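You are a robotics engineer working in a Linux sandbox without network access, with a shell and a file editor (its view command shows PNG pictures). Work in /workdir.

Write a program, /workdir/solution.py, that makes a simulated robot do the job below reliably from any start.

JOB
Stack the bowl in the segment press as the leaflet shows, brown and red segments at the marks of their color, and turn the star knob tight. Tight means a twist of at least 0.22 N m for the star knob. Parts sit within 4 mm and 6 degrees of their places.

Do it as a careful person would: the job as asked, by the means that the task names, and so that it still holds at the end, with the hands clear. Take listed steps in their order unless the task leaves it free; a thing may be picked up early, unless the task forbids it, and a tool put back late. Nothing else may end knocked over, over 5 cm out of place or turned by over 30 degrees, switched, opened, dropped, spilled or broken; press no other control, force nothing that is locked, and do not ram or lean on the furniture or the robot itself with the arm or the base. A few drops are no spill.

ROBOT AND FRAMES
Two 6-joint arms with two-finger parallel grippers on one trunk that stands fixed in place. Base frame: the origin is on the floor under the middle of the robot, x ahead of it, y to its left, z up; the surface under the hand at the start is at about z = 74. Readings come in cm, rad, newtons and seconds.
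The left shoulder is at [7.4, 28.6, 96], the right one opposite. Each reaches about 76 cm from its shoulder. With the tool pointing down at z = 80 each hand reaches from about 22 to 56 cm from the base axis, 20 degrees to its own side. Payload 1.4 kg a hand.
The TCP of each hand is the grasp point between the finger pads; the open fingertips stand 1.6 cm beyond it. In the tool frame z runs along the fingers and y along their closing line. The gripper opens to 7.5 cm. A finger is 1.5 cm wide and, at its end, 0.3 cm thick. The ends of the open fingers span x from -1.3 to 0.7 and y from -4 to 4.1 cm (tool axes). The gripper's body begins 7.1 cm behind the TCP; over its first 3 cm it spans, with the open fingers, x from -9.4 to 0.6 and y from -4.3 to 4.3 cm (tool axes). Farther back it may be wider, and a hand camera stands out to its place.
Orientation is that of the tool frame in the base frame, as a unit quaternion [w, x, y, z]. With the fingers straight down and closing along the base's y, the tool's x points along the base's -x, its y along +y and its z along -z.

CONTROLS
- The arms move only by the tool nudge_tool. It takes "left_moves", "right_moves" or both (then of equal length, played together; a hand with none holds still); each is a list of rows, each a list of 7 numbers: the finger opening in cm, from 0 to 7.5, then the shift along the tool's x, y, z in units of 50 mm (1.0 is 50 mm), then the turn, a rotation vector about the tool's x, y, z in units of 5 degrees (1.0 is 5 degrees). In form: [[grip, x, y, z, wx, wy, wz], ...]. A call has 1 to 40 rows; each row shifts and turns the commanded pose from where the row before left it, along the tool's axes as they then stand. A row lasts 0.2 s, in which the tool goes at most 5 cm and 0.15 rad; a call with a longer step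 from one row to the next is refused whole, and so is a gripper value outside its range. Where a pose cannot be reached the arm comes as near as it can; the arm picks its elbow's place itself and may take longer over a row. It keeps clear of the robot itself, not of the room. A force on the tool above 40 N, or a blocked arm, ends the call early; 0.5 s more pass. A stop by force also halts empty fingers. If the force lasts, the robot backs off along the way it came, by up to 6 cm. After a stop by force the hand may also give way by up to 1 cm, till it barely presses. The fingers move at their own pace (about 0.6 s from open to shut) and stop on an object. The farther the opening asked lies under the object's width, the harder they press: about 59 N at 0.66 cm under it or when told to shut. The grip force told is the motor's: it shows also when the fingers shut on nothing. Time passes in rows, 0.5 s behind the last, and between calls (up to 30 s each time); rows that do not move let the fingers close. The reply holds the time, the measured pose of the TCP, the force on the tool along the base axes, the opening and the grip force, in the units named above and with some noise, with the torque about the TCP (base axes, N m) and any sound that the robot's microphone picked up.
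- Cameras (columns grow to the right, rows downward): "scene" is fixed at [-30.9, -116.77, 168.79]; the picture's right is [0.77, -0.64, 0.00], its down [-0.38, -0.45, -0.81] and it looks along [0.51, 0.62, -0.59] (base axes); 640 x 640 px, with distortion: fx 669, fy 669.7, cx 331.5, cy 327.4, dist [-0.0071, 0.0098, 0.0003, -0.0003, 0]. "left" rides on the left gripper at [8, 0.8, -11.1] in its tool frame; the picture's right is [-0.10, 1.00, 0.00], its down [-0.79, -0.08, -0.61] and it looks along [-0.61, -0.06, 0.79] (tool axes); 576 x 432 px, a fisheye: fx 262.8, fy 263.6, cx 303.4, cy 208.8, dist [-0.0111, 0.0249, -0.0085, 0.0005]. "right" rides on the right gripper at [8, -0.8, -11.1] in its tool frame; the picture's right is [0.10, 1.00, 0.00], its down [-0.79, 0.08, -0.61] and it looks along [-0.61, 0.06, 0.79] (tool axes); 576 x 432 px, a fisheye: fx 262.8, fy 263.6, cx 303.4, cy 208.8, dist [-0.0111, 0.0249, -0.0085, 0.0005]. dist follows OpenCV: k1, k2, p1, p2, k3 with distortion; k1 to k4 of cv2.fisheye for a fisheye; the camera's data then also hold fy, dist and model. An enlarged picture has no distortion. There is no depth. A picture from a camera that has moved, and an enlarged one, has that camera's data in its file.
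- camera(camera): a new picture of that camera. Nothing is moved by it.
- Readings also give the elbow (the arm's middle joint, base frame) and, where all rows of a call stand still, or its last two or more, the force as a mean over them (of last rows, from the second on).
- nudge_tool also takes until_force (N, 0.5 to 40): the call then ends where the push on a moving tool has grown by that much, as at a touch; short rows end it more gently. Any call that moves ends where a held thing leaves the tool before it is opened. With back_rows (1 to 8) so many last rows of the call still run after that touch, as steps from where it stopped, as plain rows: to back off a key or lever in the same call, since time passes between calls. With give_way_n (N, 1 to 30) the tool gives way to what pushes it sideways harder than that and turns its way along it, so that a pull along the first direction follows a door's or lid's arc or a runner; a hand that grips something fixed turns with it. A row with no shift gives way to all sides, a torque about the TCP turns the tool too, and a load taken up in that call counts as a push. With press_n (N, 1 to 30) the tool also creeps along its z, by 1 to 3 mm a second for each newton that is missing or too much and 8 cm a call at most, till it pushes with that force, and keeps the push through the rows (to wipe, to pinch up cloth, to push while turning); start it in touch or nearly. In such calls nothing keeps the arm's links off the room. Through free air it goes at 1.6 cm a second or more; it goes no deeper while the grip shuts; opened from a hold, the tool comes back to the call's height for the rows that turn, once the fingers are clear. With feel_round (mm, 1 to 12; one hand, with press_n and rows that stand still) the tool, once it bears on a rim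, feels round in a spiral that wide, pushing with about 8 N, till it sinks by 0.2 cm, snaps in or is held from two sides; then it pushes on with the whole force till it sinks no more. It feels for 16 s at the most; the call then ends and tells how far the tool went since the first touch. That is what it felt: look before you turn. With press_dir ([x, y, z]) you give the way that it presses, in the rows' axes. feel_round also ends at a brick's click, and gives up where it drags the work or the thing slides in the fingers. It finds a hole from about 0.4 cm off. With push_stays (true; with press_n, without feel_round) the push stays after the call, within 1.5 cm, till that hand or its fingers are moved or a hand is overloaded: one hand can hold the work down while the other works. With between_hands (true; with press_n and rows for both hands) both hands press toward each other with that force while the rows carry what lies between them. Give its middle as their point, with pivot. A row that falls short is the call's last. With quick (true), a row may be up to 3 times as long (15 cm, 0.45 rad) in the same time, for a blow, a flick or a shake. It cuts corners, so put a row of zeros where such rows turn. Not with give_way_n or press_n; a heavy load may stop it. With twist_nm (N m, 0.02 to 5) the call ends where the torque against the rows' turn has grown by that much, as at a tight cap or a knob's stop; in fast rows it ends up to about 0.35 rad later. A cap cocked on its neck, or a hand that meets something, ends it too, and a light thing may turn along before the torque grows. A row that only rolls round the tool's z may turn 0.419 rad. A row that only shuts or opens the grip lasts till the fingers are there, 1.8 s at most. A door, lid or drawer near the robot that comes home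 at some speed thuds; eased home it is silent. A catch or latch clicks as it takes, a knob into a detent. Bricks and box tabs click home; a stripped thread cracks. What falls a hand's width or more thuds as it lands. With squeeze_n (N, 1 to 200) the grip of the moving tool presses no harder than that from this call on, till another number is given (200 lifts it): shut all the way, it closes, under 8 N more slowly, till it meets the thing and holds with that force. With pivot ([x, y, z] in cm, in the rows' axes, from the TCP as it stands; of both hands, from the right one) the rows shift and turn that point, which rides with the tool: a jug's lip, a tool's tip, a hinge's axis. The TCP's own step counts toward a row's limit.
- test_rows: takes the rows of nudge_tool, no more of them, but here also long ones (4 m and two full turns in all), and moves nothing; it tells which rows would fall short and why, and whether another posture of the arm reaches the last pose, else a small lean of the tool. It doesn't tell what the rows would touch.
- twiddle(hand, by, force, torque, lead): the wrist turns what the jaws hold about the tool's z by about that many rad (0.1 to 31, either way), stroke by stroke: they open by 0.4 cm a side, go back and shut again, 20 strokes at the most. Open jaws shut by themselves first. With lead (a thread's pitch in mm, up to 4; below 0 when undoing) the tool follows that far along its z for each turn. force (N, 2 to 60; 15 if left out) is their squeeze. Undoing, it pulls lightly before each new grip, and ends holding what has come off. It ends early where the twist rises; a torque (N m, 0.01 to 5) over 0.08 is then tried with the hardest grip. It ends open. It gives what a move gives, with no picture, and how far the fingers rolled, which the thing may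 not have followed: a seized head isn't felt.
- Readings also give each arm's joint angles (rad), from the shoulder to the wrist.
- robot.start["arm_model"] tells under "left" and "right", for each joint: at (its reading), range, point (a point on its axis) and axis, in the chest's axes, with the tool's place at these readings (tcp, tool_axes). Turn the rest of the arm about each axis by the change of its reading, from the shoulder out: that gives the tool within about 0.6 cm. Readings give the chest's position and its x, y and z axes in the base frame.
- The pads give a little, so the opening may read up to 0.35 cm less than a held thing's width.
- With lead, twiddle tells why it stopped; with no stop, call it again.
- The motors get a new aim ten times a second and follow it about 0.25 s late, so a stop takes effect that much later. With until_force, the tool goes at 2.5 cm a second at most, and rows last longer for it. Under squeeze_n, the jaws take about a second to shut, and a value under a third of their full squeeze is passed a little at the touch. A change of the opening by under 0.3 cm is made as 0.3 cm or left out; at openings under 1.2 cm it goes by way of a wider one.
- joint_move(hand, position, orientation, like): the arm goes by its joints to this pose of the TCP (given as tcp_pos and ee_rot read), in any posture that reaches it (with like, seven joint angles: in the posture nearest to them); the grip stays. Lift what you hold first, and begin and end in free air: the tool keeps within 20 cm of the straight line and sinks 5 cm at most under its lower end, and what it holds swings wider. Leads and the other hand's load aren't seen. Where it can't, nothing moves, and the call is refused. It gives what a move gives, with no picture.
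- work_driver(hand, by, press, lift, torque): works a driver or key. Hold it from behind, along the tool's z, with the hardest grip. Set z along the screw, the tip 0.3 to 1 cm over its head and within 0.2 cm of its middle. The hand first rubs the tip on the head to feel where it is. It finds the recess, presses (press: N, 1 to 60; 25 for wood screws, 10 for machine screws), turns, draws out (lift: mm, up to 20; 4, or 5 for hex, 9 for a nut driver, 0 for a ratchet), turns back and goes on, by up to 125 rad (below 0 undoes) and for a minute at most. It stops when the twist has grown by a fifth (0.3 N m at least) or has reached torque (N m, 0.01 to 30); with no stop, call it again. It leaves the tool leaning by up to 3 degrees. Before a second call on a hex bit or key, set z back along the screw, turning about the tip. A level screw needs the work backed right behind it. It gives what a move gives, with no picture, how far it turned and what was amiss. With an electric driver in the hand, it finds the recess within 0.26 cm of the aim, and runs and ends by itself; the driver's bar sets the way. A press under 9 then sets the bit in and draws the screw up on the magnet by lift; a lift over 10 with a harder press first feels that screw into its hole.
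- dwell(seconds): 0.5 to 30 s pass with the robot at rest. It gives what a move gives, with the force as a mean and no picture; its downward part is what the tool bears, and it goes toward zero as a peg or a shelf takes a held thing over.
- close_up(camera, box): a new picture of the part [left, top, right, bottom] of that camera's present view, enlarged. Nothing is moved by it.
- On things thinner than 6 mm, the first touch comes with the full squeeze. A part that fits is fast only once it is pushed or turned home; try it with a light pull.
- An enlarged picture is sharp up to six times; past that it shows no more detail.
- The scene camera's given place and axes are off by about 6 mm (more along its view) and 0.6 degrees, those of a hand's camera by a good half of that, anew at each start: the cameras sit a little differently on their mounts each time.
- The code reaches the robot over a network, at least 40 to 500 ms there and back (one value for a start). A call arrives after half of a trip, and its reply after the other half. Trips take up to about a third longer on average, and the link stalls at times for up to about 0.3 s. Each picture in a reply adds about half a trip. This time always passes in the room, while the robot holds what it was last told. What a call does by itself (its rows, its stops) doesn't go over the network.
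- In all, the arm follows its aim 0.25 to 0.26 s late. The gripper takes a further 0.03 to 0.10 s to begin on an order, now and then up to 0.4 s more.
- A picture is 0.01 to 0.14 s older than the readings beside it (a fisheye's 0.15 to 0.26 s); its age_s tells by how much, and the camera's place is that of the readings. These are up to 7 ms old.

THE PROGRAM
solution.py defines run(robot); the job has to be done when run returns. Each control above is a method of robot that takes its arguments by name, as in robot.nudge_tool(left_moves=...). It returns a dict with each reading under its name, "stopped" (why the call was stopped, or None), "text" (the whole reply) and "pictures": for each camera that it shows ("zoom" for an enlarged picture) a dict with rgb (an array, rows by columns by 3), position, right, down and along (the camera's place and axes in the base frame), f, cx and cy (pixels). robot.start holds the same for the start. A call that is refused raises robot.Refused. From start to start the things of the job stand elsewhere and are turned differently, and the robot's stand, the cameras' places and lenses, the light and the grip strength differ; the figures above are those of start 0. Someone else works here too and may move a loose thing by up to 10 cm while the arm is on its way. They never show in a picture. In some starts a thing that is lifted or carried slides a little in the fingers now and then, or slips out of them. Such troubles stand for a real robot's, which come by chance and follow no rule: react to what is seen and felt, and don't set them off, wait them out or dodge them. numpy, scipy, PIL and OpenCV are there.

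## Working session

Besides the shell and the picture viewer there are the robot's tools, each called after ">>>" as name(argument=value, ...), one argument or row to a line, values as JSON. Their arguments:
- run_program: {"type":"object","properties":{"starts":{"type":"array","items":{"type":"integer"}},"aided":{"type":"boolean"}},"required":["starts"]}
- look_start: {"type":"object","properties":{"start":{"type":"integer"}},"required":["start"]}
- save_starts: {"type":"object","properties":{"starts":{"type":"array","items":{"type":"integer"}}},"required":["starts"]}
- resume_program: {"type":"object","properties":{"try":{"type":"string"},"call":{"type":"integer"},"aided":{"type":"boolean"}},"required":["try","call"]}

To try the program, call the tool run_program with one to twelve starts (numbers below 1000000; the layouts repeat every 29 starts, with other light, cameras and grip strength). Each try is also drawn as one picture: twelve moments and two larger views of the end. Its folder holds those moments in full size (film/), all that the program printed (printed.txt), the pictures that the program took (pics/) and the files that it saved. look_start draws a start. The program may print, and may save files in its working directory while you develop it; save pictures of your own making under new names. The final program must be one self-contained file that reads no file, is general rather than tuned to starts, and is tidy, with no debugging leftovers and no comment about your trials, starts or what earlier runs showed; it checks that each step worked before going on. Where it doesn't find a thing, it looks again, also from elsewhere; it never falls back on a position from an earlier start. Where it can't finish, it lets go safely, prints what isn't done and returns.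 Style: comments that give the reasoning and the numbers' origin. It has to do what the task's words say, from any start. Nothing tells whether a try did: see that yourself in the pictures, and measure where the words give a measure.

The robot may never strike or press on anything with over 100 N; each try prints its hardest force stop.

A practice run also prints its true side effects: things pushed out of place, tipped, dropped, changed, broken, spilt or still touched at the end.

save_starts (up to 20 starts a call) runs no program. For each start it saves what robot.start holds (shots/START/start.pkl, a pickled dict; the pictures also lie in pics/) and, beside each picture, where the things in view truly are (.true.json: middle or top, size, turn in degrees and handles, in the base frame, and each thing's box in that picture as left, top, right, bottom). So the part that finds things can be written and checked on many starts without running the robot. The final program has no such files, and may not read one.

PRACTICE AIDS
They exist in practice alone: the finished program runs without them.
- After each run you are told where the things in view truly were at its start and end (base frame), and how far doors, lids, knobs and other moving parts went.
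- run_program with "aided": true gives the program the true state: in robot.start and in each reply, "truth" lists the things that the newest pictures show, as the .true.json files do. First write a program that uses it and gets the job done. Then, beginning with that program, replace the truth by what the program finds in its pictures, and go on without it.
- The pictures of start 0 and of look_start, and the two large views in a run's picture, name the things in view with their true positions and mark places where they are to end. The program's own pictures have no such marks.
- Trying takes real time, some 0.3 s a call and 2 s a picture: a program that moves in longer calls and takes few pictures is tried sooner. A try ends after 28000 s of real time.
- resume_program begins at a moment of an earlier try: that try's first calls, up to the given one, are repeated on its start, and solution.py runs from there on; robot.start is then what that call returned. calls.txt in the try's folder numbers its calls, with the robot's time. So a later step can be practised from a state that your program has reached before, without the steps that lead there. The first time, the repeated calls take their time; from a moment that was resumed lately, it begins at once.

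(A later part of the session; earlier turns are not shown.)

>>> run_program(
  starts=[35,37,39,41,42,43,45,47,48,49,50,51],
  aided=true,
)

```text
start 35: the program ran to its end; ended at 89 s after 46 calls; force stops 0; side effects: none; picture: runs/020_start35/film.png
truly, at the start (base frame, cm): segment press middle [38.7, -20.0, 83.3], turned -90.0 degrees; maple segment middle [25.4, -4.9, 75.2], turned 127.0 degrees; walnut segment middle [31.5, 8.6, 76.6], turned -88.0 degrees; maple segment middle [30.8, 2.7, 76.6], turned 58.0 degrees; padauk segment middle [28.6, 15.1, 76.6], turned 130.0 degrees; maple segment middle [36.4, -6.0, 76.6], turned 168.0 degrees; walnut segment middle [36.2, 9.9, 76.6], turned -141.0 degrees; maple segment middle [37.7, 1.8, 76.6], turned -86.0 degrees; padauk segment middle [37.9, 21.8, 76.6], turned -88.0 degrees; maple segment middle [45.5, -3.7, 76.6], turned 144.0 degrees; walnut segment middle [43.9, 8.6, 76.6], turned -87.0 degrees; maple segment middle [43.9, 1.8, 76.6], turned -91.0 degrees; padauk segment middle [43.9, 15.4, 76.6], turned -95.0 degrees; centering spider middle [52.7, 11.9, 79.0], turned -25.0 degrees; large walnut ring middle [37.3, -40.0, 76.4], turned -90.0 degrees; middle maple ring middle [49.8, -64.1, 76.2], turned -115.0 degrees
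truly, at the end (base frame, cm): segment press middle [38.7, -20.0, 83.3], turned -90.0 degrees; maple segment middle [25.4, -4.9, 75.2], turned 127.0 degrees; walnut segment middle [31.5, 8.6, 76.6], turned -88.0 degrees; maple segment middle [30.8, 2.7, 76.6], turned 58.0 degrees; padauk segment middle [28.6, 15.1, 76.6], turned 130.0 degrees; maple segment middle [36.4, -6.0, 76.6], turned 168.0 degrees; walnut segment middle [36.2, 9.9, 76.6], turned -141.0 degrees; maple segment middle [37.7, 1.8, 76.6], turned -86.0 degrees; padauk segment middle [37.9, 21.8, 76.6], turned -88.0 degrees; maple segment middle [45.5, -3.7, 76.6], turned 144.0 degrees; walnut segment middle [43.9, 8.6, 76.6], turned -87.0 degrees; maple segment middle [43.9, 1.8, 76.6], turned -91.0 degrees; centering spider middle [52.7, 11.9, 79.0], turned -25.0 degrees; large walnut ring middle [37.3, -40.0, 76.4], turned -90.0 degrees; middle maple ring middle [49.8, -64.1, 76.2], turned -115.0 degrees; small padauk ring middle [68.8, -56.5, 76.4], turned -13.0 degrees

start 37: the program ran to its end; ended at 88 s after 45 calls; force stops 0; side effects: none; picture: runs/020_start37/film.png
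truly, at the start (base frame, cm): segment press middle [46.9, -19.9, 83.3], turned -90.0 degrees; maple segment middle [42.1, -6.9, 76.6], turned -93.0 degrees; walnut segment middle [39.9, 8.7, 76.6], turned -88.0 degrees; maple segment middle [39.9, 1.9, 76.6], turned -92.0 degrees; padauk segment middle [38.9, 26.1, 75.2], turned 7.0 degrees; maple segment middle [46.0, -4.9, 76.6], turned -89.0 degrees; walnut segment middle [45.0, 10.6, 76.6], turned 176.0 degrees; maple segment middle [46.1, 1.9, 76.6], turned -86.0 degrees; padauk segment middle [46.8, 16.8, 76.6], turned -61.0 degrees; maple segment middle [52.2, -4.9, 76.6], turned -94.0 degrees; walnut segment middle [52.3, 8.7, 76.6], turned -87.0 degrees; maple segment middle [52.3, 1.9, 76.6], turned -91.0 degrees; padauk segment middle [52.8, 18.1, 76.6], turned 105.0 degrees; centering spider middle [71.6, -20.1, 79.0], turned 179.0 degrees; large walnut ring middle [45.4, -39.9, 76.4], turned -90.0 degrees; middle maple ring middle [53.8, -61.7, 76.4], turned -101.0 degrees
truly, at the end (base frame, cm): segment press middle [46.9, -19.9, 83.3], turned -90.0 degrees; maple segment middle [42.1, -6.9, 76.6], turned -93.0 degrees; walnut segment middle [39.9, 8.7, 76.6], turned -88.0 degrees; maple segment middle [39.9, 1.9, 76.6], turned -92.0 degrees; padauk segment middle [38.9, 26.1, 75.2], turned 7.0 degrees; maple segment middle [46.0, -4.9, 76.6], turned -89.0 degrees; walnut segment middle [45.0, 10.6, 76.6], turned 176.0 degrees; maple segment middle [46.1, 1.9, 76.6], turned -86.0 degrees; padauk segment middle [46.8, 16.8, 76.6], turned -61.0 degrees; maple segment middle [52.2, -4.9, 76.6], turned -94.0 degrees; walnut segment middle [52.3, 8.7, 76.6], turned -87.0 degrees; maple segment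 middle [52.3, 1.9, 76.6], turned -91.0 degrees; padauk segment middle [52.8, 18.1, 76.6], turned 105.0 degrees; centering spider middle [71.6, -20.1, 79.0], turned 179.0 degrees; large walnut ring middle [45.4, -39.9, 76.4], turned -90.0 degrees; middle maple ring middle [53.8, -61.7, 76.4], turned -101.0 degrees

start 39: the program ran to its end; ended at 85 s after 45 calls; force stops 0; side effects: none; picture: runs/020_start39/film.png
truly, at the start (base frame, cm): segment press middle [38.7, -20.0, 83.3], turned -90.0 degrees; maple segment middle [31.5, -5.0, 76.6], turned -95.0 degrees; walnut segment middle [31.5, 8.6, 76.6], turned -88.0 degrees; maple segment middle [26.1, 0.9, 75.2], turned 86.0 degrees; padauk segment middle [37.0, 25.2, 75.5], turned 162.0 degrees; maple segment middle [37.7, -5.0, 76.6], turned -89.0 degrees; walnut segment middle [37.7, 8.6, 76.6], turned -93.0 degrees; maple segment middle [37.7, 1.8, 76.6], turned -86.0 degrees; padauk segment middle [37.3, 16.8, 76.6], turned 72.0 degrees; maple segment middle [43.9, -5.0, 76.6], turned -94.0 degrees; walnut segment middle [43.4, 6.9, 76.6], turned 30.0 degrees; maple segment middle [43.9, 1.8, 76.6], turned -91.0 degrees; padauk segment middle [50.2, 25.6, 75.2], turned -8.0 degrees; centering spider middle [59.3, 0.9, 79.0], turned 91.0 degrees; large walnut ring middle [37.3, -40.0, 76.4], turned -90.0 degrees; middle maple ring middle [45.0, -55.5, 76.4], turned -90.0 degrees
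truly, at the end (base frame, cm): segment press middle [38.7, -20.0, 83.3], turned -90.0 degrees; maple segment middle [31.5, -5.0, 76.6], turned -95.0 degrees; walnut segment middle [31.5, 8.6, 76.6], turned -88.0 degrees; maple segment middle [26.1, 0.9, 75.2], turned 86.0 degrees; padauk segment middle [37.0, 25.2, 75.5], turned 162.0 degrees; maple segment middle [37.7, -5.0, 76.6], turned -89.0 degrees; walnut segment middle [37.7, 8.6, 76.6], turned -93.0 degrees; maple segment middle [37.7, 1.8, 76.6], turned -86.0 degrees; padauk segment middle [37.3, 16.8, 76.6], turned 72.0 degrees; maple segment middle [43.9, -5.0, 76.6], turned -94.0 degrees; walnut segment middle [43.4, 6.9, 76.6], turned 30.0 degrees; maple segment middle [43.9, 1.8, 76.6], turned -91.0 degrees; padauk segment middle [50.2, 25.6, 75.2], turned -8.0 degrees; centering spider middle [59.3, 0.9, 79.0], turned 91.0 degrees; large walnut ring middle [37.3, -40.0, 76.4], turned -90.0 degrees; middle maple ring middle [45.0, -55.5, 76.4], turned -90.0 degrees

start 41: the program ran to its end; ended at 95 s after 45 calls; force stops 0; side effects: none; picture: runs/020_start41/film.png
truly, at the start (base frame, cm): segment press middle [32.9, -17.9, 83.3], turned -90.0 degrees; maple segment middle [26.0, -3.9, 76.6], turned 165.0 degrees; walnut segment middle [25.5, 10.7, 76.6], turned -88.0 degrees; maple segment middle [27.3, 5.3, 76.6], turned 70.0 degrees; padauk segment middle [29.4, 24.1, 76.6], turned 134.0 degrees; maple segment middle [31.8, -2.9, 76.6], turned -89.0 degrees; walnut segment middle [31.7, 10.7, 76.6], turned -93.0 degrees; maple segment middle [33.0, 2.4, 76.6], turned 27.0 degrees; padauk segment middle [31.7, 17.5, 76.6], turned -90.0 degrees; maple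 segment middle [38.0, -2.8, 76.6], turned -94.0 degrees; walnut segment middle [37.9, 10.8, 76.6], turned -87.0 degrees; maple segment middle [38.0, 4.0, 76.6], turned -91.0 degrees; padauk segment middle [37.9, 21.5, 76.6], turned 44.0 degrees; centering spider middle [50.1, 2.0, 79.0], turned -92.0 degrees; large walnut ring middle [31.7, -37.9, 76.4], turned -90.0 degrees; middle maple ring middle [39.0, -58.7, 76.4], turned -111.0 degrees
truly, at the end (base frame, cm): segment press middle [32.9, -17.9, 83.3], turned -90.0 degrees; maple segment middle [26.0, -3.9, 76.6], turned 165.0 degrees; walnut segment middle [25.5, 10.7, 76.6], turned -88.0 degrees; maple segment middle [27.3, 5.3, 76.6], turned 70.0 degrees; padauk segment middle [29.4, 24.1, 76.6], turned 134.0 degrees; maple segment middle [31.8, -2.9, 76.6], turned -89.0 degrees; walnut segment middle [31.7, 10.7, 76.6], turned -93.0 degrees; maple segment middle [33.0, 2.4, 76.6], turned 27.0 degrees; padauk segment middle [31.7, 17.5, 76.6], turned -90.0 degrees; maple segment middle [38.0, -2.8, 76.6], turned -94.0 degrees; walnut segment middle [37.9, 10.8, 76.6], turned -87.0 degrees; maple segment middle [38.0, 4.0, 76.6], turned -91.0 degrees; padauk segment middle [37.9, 21.5, 76.6], turned 44.0 degrees; centering spider middle [50.1, 2.0, 79.0], turned -92.0 degrees; large walnut ring middle [31.7, -37.9, 76.4], turned -90.0 degrees; middle maple ring middle [39.0, -58.7, 76.4], turned -111.0 degrees

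start 42: the program ran to its end; ended at 83 s after 42 calls; force stops 0; side effects: none; picture: runs/020_start42/film.png
truly, at the start (base frame, cm): segment press middle [38.7, -20.0, 83.3], turned -90.0 degrees; maple segment middle [25.5, -6.3, 75.5], turned -62.0 degrees; walnut segment middle [30.4, 10.2, 76.6], turned 31.0 degrees; maple segment middle [31.5, 1.8, 76.6], turned -92.0 degrees; padauk segment middle [31.2, 25.5, 75.5], turned 178.0 degrees; maple segment middle [37.7, -5.0, 76.6], turned -89.0 degrees; walnut segment middle [38.5, 11.2, 76.6], turned -83.0 degrees; maple segment middle [37.7, 1.8, 76.6], turned -86.0 degrees; padauk segment middle [37.1, 17.2, 76.6], turned -40.0 degrees; maple segment middle [43.9, -5.0, 76.6], turned -94.0 degrees; walnut segment middle [45.9, 8.6, 76.6], turned -56.0 degrees; maple segment middle [43.9, 1.8, 76.6], turned -91.0 degrees; padauk segment middle [43.3, 22.3, 76.6], turned -76.0 degrees; centering spider middle [58.7, 11.3, 79.0], turned 48.0 degrees; large walnut ring middle [37.3, -40.0, 76.4], turned -90.0 degrees; middle maple ring middle [46.0, -59.2, 76.4], turned 122.0 degrees
truly, at the end (base frame, cm): segment press middle [38.7, -20.0, 83.3], turned -90.0 degrees; maple segment middle [25.5, -6.3, 75.5], turned -62.0 degrees; walnut segment middle [30.4, 10.2, 76.6], turned 31.0 degrees; maple segment middle [31.5, 1.8, 76.6], turned -92.0 degrees; padauk segment middle [31.2, 25.5, 75.5], turned 178.0 degrees; maple segment middle [37.7, -5.0, 76.6], turned -89.0 degrees; walnut segment middle [38.5, 11.2, 76.6], turned -83.0 degrees; maple segment middle [37.7, 1.8, 76.6], turned -86.0 degrees; padauk segment middle [37.1, 17.2, 76.6], turned -40.0 degrees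; maple segment middle [43.9, -5.0, 76.6], turned -94.0 degrees; walnut segment middle [45.9, 8.6, 76.6], turned -56.0 degrees; maple segment middle [43.9, 1.8, 76.6], turned -91.0 degrees; padauk segment middle [43.3, 22.3, 76.6], turned -76.0 degrees; centering spider middle [58.7, 11.3, 79.0], turned 48.0 degrees; large walnut ring middle [37.3, -40.0, 76.4], turned -90.0 degrees; middle maple ring middle [46.0, -59.2, 76.4], turned 122.0 degrees
Stopped: the press was not recognised from close by

start 43: the program ran to its end; ended at 102 s after 45 calls; force stops 0; side effects: none; picture: runs/020_start43/film.png
truly, at the start (base frame, cm): segment press middle [33.7, -25.0, 83.3], turned -90.0 degrees; maple segment middle [20.8, -11.1, 75.5], turned -63.0 degrees; walnut segment middle [26.5, 3.6, 76.6], turned -88.0 degrees; maple segment middle [26.5, -3.2, 76.6], turned -92.0 degrees; padauk segment middle [29.7, 15.8, 76.6], turned -9.0 degrees; maple segment middle [32.7, -10.0, 76.6], turned -89.0 degrees; walnut segment middle [32.7, 3.6, 76.6], turned -93.0 degrees; maple segment middle [32.7, -3.2, 76.6], turned -86.0 degrees; padauk segment middle [32.7, 10.4, 76.6], turned -90.0 degrees; maple segment middle [38.9, -10.0, 76.6], turned -94.0 degrees; walnut segment middle [37.4, 7.4, 76.6], turned -180.0 degrees; maple segment middle [37.9, -1.6, 76.6], turned -103.0 degrees; padauk segment middle [37.3, 13.4, 76.6], turned -140.0 degrees; centering spider middle [53.1, -2.7, 79.0], turned 136.0 degrees; large walnut ring middle [32.3, -45.0, 76.4], turned -90.0 degrees; middle maple ring middle [40.0, -60.5, 76.4], turned -90.0 degrees
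truly, at the end (base frame, cm): segment press middle [33.7, -25.0, 83.3], turned -90.0 degrees; maple segment middle [20.8, -11.1, 75.5], turned -63.0 degrees; walnut segment middle [26.5, 3.6, 76.6], turned -88.0 degrees; maple segment middle [26.5, -3.2, 76.6], turned -92.0 degrees; padauk segment middle [29.7, 15.8, 76.6], turned -9.0 degrees; maple segment middle [32.7, -10.0, 76.6], turned -89.0 degrees; walnut segment middle [32.7, 3.6, 76.6], turned -93.0 degrees; maple segment middle [32.7, -3.2, 76.6], turned -86.0 degrees; padauk segment middle [32.7, 10.4, 76.6], turned -90.0 degrees; maple segment middle [38.9, -10.0, 76.6], turned -94.0 degrees; walnut segment middle [37.4, 7.4, 76.6], turned -180.0 degrees; maple segment middle [37.9, -1.6, 76.6], turned -103.0 degrees; padauk segment middle [37.3, 13.4, 76.6], turned -140.0 degrees; centering spider middle [53.1, -2.7, 79.0], turned 136.0 degrees; large walnut ring middle [32.3, -45.0, 76.4], turned -90.0 degrees; middle maple ring middle [40.0, -60.5, 76.4], turned -90.0 degrees

start 45: the program ran to its end; ended at 89 s after 46 calls; force stops 0; side effects: none; picture: runs/020_start45/film.png
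truly, at the start (base frame, cm): segment press middle [38.7, -20.0, 83.3], turned -90.0 degrees; maple segment middle [29.9, -6.6, 76.6], turned 77.0 degrees; walnut segment middle [30.0, 9.8, 76.6], turned -157.0 degrees; maple segment middle [25.9, 4.3, 75.2], turned -114.0 degrees; padauk segment middle [25.5, 16.7, 75.5], turned -112.0 degrees; maple segment middle [37.7, -5.0, 76.6], turned -89.0 degrees; walnut segment middle [36.9, 13.9, 76.6], turned 46.0 degrees; maple segment middle [37.7, 1.8, 76.6], turned -86.0 degrees; padauk segment middle [35.5, 21.9, 76.6], turned -156.0 degrees; maple segment middle [43.3, -3.1, 76.6], turned -5.0 degrees; walnut segment middle [43.9, 8.6, 76.6], turned -87.0 degrees; maple segment middle [41.9, 2.0, 76.6], turned 85.0 degrees; padauk segment middle [44.0, 20.8, 76.6], turned 14.0 degrees; centering spider middle [56.7, 3.0, 79.0], turned 161.0 degrees; large walnut ring middle [29.8, -39.3, 76.4], turned 174.0 degrees; middle maple ring middle [45.0, -55.5, 76.4], turned -90.0 degrees
truly, at the end (base frame, cm): segment press middle [38.7, -20.0, 83.3], turned -90.0 degrees; maple segment middle [29.9, -6.6, 76.6], turned 77.0 degrees; walnut segment middle [30.0, 9.8, 76.6], turned -157.0 degrees; maple segment middle [25.9, 4.3, 75.2], turned -114.0 degrees; padauk segment middle [25.5, 16.7, 75.5], turned -112.0 degrees; maple segment middle [37.7, -5.0, 76.6], turned -89.0 degrees; walnut segment middle [36.9, 13.9, 76.6], turned 46.0 degrees; maple segment middle [37.7, 1.8, 76.6], turned -86.0 degrees; padauk segment middle [35.5, 21.9, 76.6], turned -156.0 degrees; maple segment middle [43.3, -3.1, 76.6], turned -5.0 degrees; walnut segment middle [43.9, 8.6, 76.6], turned -87.0 degrees; maple segment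 middle [41.9, 2.0, 76.6], turned 85.0 degrees; padauk segment middle [44.0, 20.8, 76.6], turned 14.0 degrees; centering spider middle [56.7, 3.0, 79.0], turned 161.0 degrees; large walnut ring middle [29.8, -39.3, 76.4], turned 174.0 degrees; middle maple ring middle [45.0, -55.5, 76.4], turned -90.0 degrees

start 47: the program ran to its end; ended at 93 s after 45 calls; force stops 0; side effects: none; picture: runs/020_start47/film.png
truly, at the start (base frame, cm): segment press middle [43.7, -20.0, 83.3], turned -90.0 degrees; maple segment middle [36.5, -5.0, 76.6], turned -95.0 degrees; walnut segment middle [37.3, 7.6, 76.6], turned 84.0 degrees; maple segment middle [30.7, 5.1, 75.2], turned 75.0 degrees; padauk segment middle [38.8, 22.6, 76.6], turned -91.0 degrees; maple segment middle [42.7, -5.0, 76.6], turned -89.0 degrees; walnut segment middle [42.7, 8.6, 76.6], turned -93.0 degrees; maple segment middle [42.7, 1.8, 76.6], turned -86.0 degrees; padauk segment middle [45.1, 19.8, 76.6], turned -140.0 degrees; maple segment middle [48.9, -5.0, 76.6], turned -94.0 degrees; walnut segment middle [47.9, 7.4, 76.6], turned -75.0 degrees; maple segment middle [48.7, 0.4, 76.6], turned 127.0 degrees; padauk segment middle [50.9, 26.0, 75.5], turned 173.0 degrees; centering spider middle [60.1, 14.6, 79.0], turned -176.0 degrees; large walnut ring middle [42.3, -40.0, 76.4], turned -90.0 degrees; middle maple ring middle [48.0, -64.2, 76.2], turned 1.0 degrees
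truly, at the end (base frame, cm): segment press middle [43.7, -20.0, 83.3], turned -90.0 degrees; maple segment middle [36.5, -5.0, 76.6], turned -95.0 degrees; walnut segment middle [37.3, 7.6, 76.6], turned 84.0 degrees; maple segment middle [30.7, 5.1, 75.2], turned 75.0 degrees; padauk segment middle [38.8, 22.6, 76.6], turned -91.0 degrees; maple segment middle [42.7, -5.0, 76.6], turned -89.0 degrees; walnut segment middle [42.7, 8.6, 76.6], turned -93.0 degrees; maple segment middle [42.7, 1.8, 76.6], turned -86.0 degrees; padauk segment middle [45.1, 19.8, 76.6], turned -140.0 degrees; maple segment middle [48.9, -5.0, 76.6], turned -94.0 degrees; walnut segment middle [47.9, 7.4, 76.6], turned -75.0 degrees; maple segment middle [48.7, 0.4, 76.6], turned 127.0 degrees; padauk segment middle [50.9, 26.0, 75.5], turned 173.0 degrees; centering spider middle [60.1, 14.6, 79.0], turned -176.0 degrees; large walnut ring middle [42.3, -40.0, 76.4], turned -90.0 degrees; middle maple ring middle [48.0, -64.2, 76.2], turned 1.0 degrees

start 48: the program ran to its end; ended at 97 s after 46 calls; force stops 0; side effects: none; picture: runs/020_start48/film.png
truly, at the start (base frame, cm): segment press middle [37.0, 29.4, 83.3], turned -89.0 degrees; maple segment middle [29.6, 44.3, 76.6], turned -94.0 degrees; walnut segment middle [29.1, 59.4, 76.6], turned 167.0 degrees; maple segment middle [29.5, 51.1, 76.6], turned -91.0 degrees; padauk segment middle [29.3, 64.7, 76.6], turned -84.0 degrees; maple segment middle [35.8, 44.4, 76.6], turned -88.0 degrees; walnut segment middle [35.6, 58.0, 76.6], turned -92.0 degrees; maple segment middle [34.2, 53.5, 76.6], turned -174.0 degrees; padauk segment middle [35.5, 64.8, 76.6], turned -89.0 degrees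; maple segment middle [42.0, 44.5, 76.6], turned -93.0 degrees; walnut segment middle [43.8, 58.5, 76.6], turned 126.0 degrees; maple segment middle [41.9, 51.3, 76.6], turned -90.0 degrees; padauk segment middle [36.7, 75.8, 75.2], turned -3.0 degrees; centering spider middle [56.6, 47.6, 79.0], turned -29.0 degrees; large walnut ring middle [40.0, 7.1, 76.4], turned -91.0 degrees; middle maple ring middle [42.9, -13.4, 76.4], turned 10.0 degrees
truly, at the end (base frame, cm): segment press middle [37.0, 29.4, 83.3], turned -89.0 degrees; maple segment middle [29.6, 44.3, 76.6], turned -94.0 degrees; walnut segment middle [29.1, 59.4, 76.6], turned 167.0 degrees; maple segment middle [29.5, 51.1, 76.6], turned -91.0 degrees; padauk segment middle [29.3, 64.7, 76.6], turned -84.0 degrees; maple segment middle [35.8, 44.4, 76.6], turned -88.0 degrees; walnut segment middle [35.6, 58.0, 76.6], turned -92.0 degrees; maple segment middle [34.2, 53.5, 76.6], turned -174.0 degrees; padauk segment middle [35.5, 64.8, 76.6], turned -89.0 degrees; maple segment middle [42.0, 44.5, 76.6], turned -93.0 degrees; walnut segment middle [43.8, 58.5, 76.6], turned 126.0 degrees; maple segment middle [41.9, 51.3, 76.6], turned -90.0 degrees; padauk segment middle [36.7, 75.8, 75.2], turned -3.0 degrees; centering spider middle [56.6, 47.6, 79.0], turned -29.0 degrees; large walnut ring middle [40.0, 7.1, 76.4], turned -91.0 degrees; middle maple ring middle [42.9, -13.4, 76.4], turned 10.0 degrees

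start 49: the program ran to its end; ended at 91 s after 46 calls; force stops 0; side effects: none; picture: runs/020_start49/film.png
truly, at the start (base frame, cm): segment press middle [38.3, -22.6, 83.3], turned -83.0 degrees; maple segment middle [29.0, -9.1, 76.6], turned -94.0 degrees; walnut segment middle [28.8, 4.5, 76.6], turned -87.0 degrees; maple segment middle [30.3, -2.8, 76.6], turned 91.0 degrees; padauk segment middle [30.4, 16.9, 76.6], turned 93.0 degrees; maple segment middle [35.2, -9.1, 76.6], turned -88.0 degrees; walnut segment middle [35.0, 4.5, 76.6], turned -92.0 degrees; maple segment middle [35.1, -2.3, 76.6], turned -85.0 degrees; padauk segment middle [36.1, 9.6, 76.6], turned -11.0 degrees; maple segment middle [41.4, -9.0, 76.6], turned -93.0 degrees; walnut segment middle [42.0, 2.7, 76.6], turned 5.0 degrees; maple segment middle [41.3, -2.2, 76.6], turned -90.0 degrees; padauk segment middle [42.6, 18.5, 76.6], turned -17.0 degrees; centering spider middle [53.1, 2.2, 79.0], turned 180.0 degrees; large walnut ring middle [36.7, -43.7, 76.4], turned -2.0 degrees; middle maple ring middle [43.2, -59.4, 76.4], turned -89.0 degrees
truly, at the end (base frame, cm): segment press middle [38.3, -22.6, 83.3], turned -83.0 degrees; maple segment middle [29.0, -9.1, 76.6], turned -94.0 degrees; walnut segment middle [28.8, 4.5, 76.6], turned -87.0 degrees; maple segment middle [30.3, -2.8, 76.6], turned 91.0 degrees; padauk segment middle [30.4, 16.9, 76.6], turned 93.0 degrees; maple segment middle [35.2, -9.1, 76.6], turned -88.0 degrees; walnut segment middle [35.0, 4.5, 76.6], turned -92.0 degrees; maple segment middle [35.1, -2.3, 76.6], turned -85.0 degrees; padauk segment middle [36.1, 9.6, 76.6], turned -11.0 degrees; maple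 segment middle [41.4, -9.0, 76.6], turned -93.0 degrees; walnut segment middle [42.0, 2.7, 76.6], turned 5.0 degrees; maple segment middle [41.3, -2.2, 76.6], turned -90.0 degrees; padauk segment middle [42.6, 18.5, 76.6], turned -17.0 degrees; centering spider middle [53.1, 2.2, 79.0], turned 180.0 degrees; large walnut ring middle [36.7, -43.7, 76.4], turned -2.0 degrees; middle maple ring middle [43.2, -59.4, 76.4], turned -89.0 degrees

start 50: the program ran to its end; ended at 96 s after 46 calls; force stops 0; side effects: none; picture: runs/020_start50/film.png
truly, at the start (base frame, cm): segment press middle [36.0, -20.0, 83.3], turned -90.0 degrees; maple segment middle [31.5, -5.0, 76.6], turned -95.0 degrees; walnut segment middle [31.5, 8.6, 76.6], turned -88.0 degrees; maple segment middle [32.9, 3.0, 76.6], turned -137.0 degrees; padauk segment middle [25.8, 17.3, 75.2], turned 43.0 degrees; maple segment middle [37.5, -6.9, 76.6], turned -41.0 degrees; walnut segment middle [39.0, 10.3, 76.6], turned -147.0 degrees; maple segment middle [39.1, 3.6, 76.6], turned -87.0 degrees; padauk segment middle [35.1, 20.0, 76.6], turned -110.0 degrees; maple segment middle [43.9, -5.0, 76.6], turned -94.0 degrees; walnut segment middle [43.9, 8.6, 76.6], turned -87.0 degrees; maple segment middle [43.9, 1.8, 76.6], turned -91.0 degrees; padauk segment middle [45.4, 20.2, 76.6], turned 133.0 degrees; centering spider middle [59.1, -11.2, 79.0], turned -161.0 degrees; large walnut ring middle [37.3, -40.0, 76.4], turned -90.0 degrees; middle maple ring middle [44.5, -62.1, 76.4], turned 3.0 degrees
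truly, at the end (base frame, cm): segment press middle [36.0, -20.0, 83.3], turned -90.0 degrees; maple segment middle [31.5, -5.0, 76.6], turned -95.0 degrees; walnut segment middle [31.5, 8.6, 76.6], turned -88.0 degrees; maple segment middle [32.9, 3.0, 76.6], turned -137.0 degrees; padauk segment middle [25.8, 17.3, 75.2], turned 43.0 degrees; maple segment middle [37.5, -6.9, 76.6], turned -41.0 degrees; walnut segment middle [39.0, 10.3, 76.6], turned -147.0 degrees; maple segment middle [39.1, 3.6, 76.6], turned -87.0 degrees; padauk segment middle [35.1, 20.0, 76.6], turned -110.0 degrees; maple segment middle [43.9, -5.0, 76.6], turned -94.0 degrees; walnut segment middle [43.9, 8.6, 76.6], turned -87.0 degrees; maple segment middle [43.9, 1.8, 76.6], turned -91.0 degrees; padauk segment middle [45.4, 20.2, 76.6], turned 133.0 degrees; centering spider middle [59.1, -11.2, 79.0], turned -161.0 degrees; large walnut ring middle [37.3, -40.0, 76.4], turned -90.0 degrees; middle maple ring middle [44.5, -62.1, 76.4], turned 3.0 degrees

start 51: the program ran to its end; ended at 59 s after 36 calls; force stops 0; side effects: none; picture: runs/020_start51/film.png
truly, at the start (base frame, cm): segment press middle [38.7, -20.0, 83.3], turned -90.0 degrees; maple segment middle [25.2, -6.5, 75.2], turned -77.0 degrees; walnut segment middle [25.9, 7.7, 75.2], turned 109.0 degrees; maple segment middle [31.5, 1.8, 76.6], turned -92.0 degrees; padauk segment middle [34.0, 17.4, 76.6], turned -155.0 degrees; maple segment middle [37.7, -5.0, 76.6], turned -89.0 degrees; walnut segment middle [37.7, 8.6, 76.6], turned -93.0 degrees; maple segment middle [37.7, 1.8, 76.6], turned -86.0 degrees; padauk segment middle [39.3, 19.8, 76.6], turned 70.0 degrees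; maple segment middle [43.9, -5.0, 76.6], turned -94.0 degrees; walnut segment middle [42.5, 7.3, 76.6], turned -103.0 degrees; maple segment middle [44.4, 0.6, 76.6], turned -170.0 degrees; padauk segment middle [45.5, 18.9, 76.6], turned 9.0 degrees; centering spider middle [61.3, 7.8, 79.0], turned 91.0 degrees; large walnut ring middle [37.3, -40.0, 76.4], turned -90.0 degrees; middle maple ring middle [45.0, -55.5, 76.4], turned -90.0 degrees
truly, at the end (base frame, cm): segment press middle [38.7, -20.0, 83.3], turned -90.0 degrees; maple segment middle [25.2, -6.5, 75.2], turned -77.0 degrees; walnut segment middle [25.9, 7.7, 75.2], turned 109.0 degrees; maple segment middle [31.5, 1.8, 76.6], turned -92.0 degrees; padauk segment middle [34.0, 17.4, 76.6], turned -155.0 degrees; maple segment middle [37.7, -5.0, 76.6], turned -89.0 degrees; walnut segment middle [37.7, 8.6, 76.6], turned -93.0 degrees; maple segment middle [37.7, 1.8, 76.6], turned -86.0 degrees; padauk segment middle [39.3, 19.8, 76.6], turned 70.0 degrees; maple segment middle [43.9, -5.0, 76.6], turned -94.0 degrees; walnut segment middle [42.5, 7.3, 76.6], turned -103.0 degrees; maple segment middle [44.4, 0.6, 76.6], turned -170.0 degrees; padauk segment middle [45.5, 18.9, 76.6], turned 9.0 degrees; centering spider middle [61.3, 7.8, 79.0], turned 91.0 degrees; large walnut ring middle [37.3, -40.0, 76.4], turned -90.0 degrees; middle maple ring middle [45.0, -55.5, 76.4], turned -90.0 degrees
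Stopped: the press was not recognised from close by
```

```bash
cd /workdir; ls; ls runs | tail -30; wc -l dev/src/*
```

```text
dev
pics
runs
shots
solution.py
start0
013_start5
013_start9
014_start5
015_start5
016_start5
017_start0
017_start11
017_start15
017_start17
017_start25
017_start3
017_start4
017_start5
017_start7
017_start9
018_start17
019_start17
019_start3
020_start35
020_start37
020_start39
020_start41
020_start42
020_start43
020_start45
020_start47
020_start48
020_start49
020_start50
020_start51
    85 dev/src/10_geometry.py
   118 dev/src/20_shapes.py
   242 dev/src/30_view.py
    87 dev/src/35_press.py
   122 dev/src/37_parts.py
   299 dev/src/38_find.py
   104 dev/src/40_chain.py
    39 dev/src/45_hand.py
   289 dev/src/50_arm.py
   153 dev/src/55_room.py
   178 dev/src/60_plan.py
   261 dev/src/70_sight.py
   409 dev/src/80_job.py
  2386 total
```

```bash
cd /workdir; for s in 42 51; do echo == $s; cut -c1-220 runs/020_start$s/trace.txt | head -60; cat runs/020_start$s/printed.txt | tail -5; done
```

```text
== 42
   8.8 z0 mount left True [ 2.2  2.4  1.1 -2.1  1.6 -5.4]
  29.1 z7 mount right True [-5.5 -1.3  2.7 -2.  -2.2 -0.2]
  82.4 z20 END cpu 2.97 wall 66.55
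Stopped: the press was not recognised from close by
== 51
   9.8 z0 mount left True [ 0.6 -0.2 -2.7 -4.6 -0.   2.9]
  29.9 z7 mount right True [-2.4 -1.6  5.   1.4  1.  -0.8]
  59.0 z16 END cpu 2.24 wall 49.75
Stopped: the press was not recognised from close by
```

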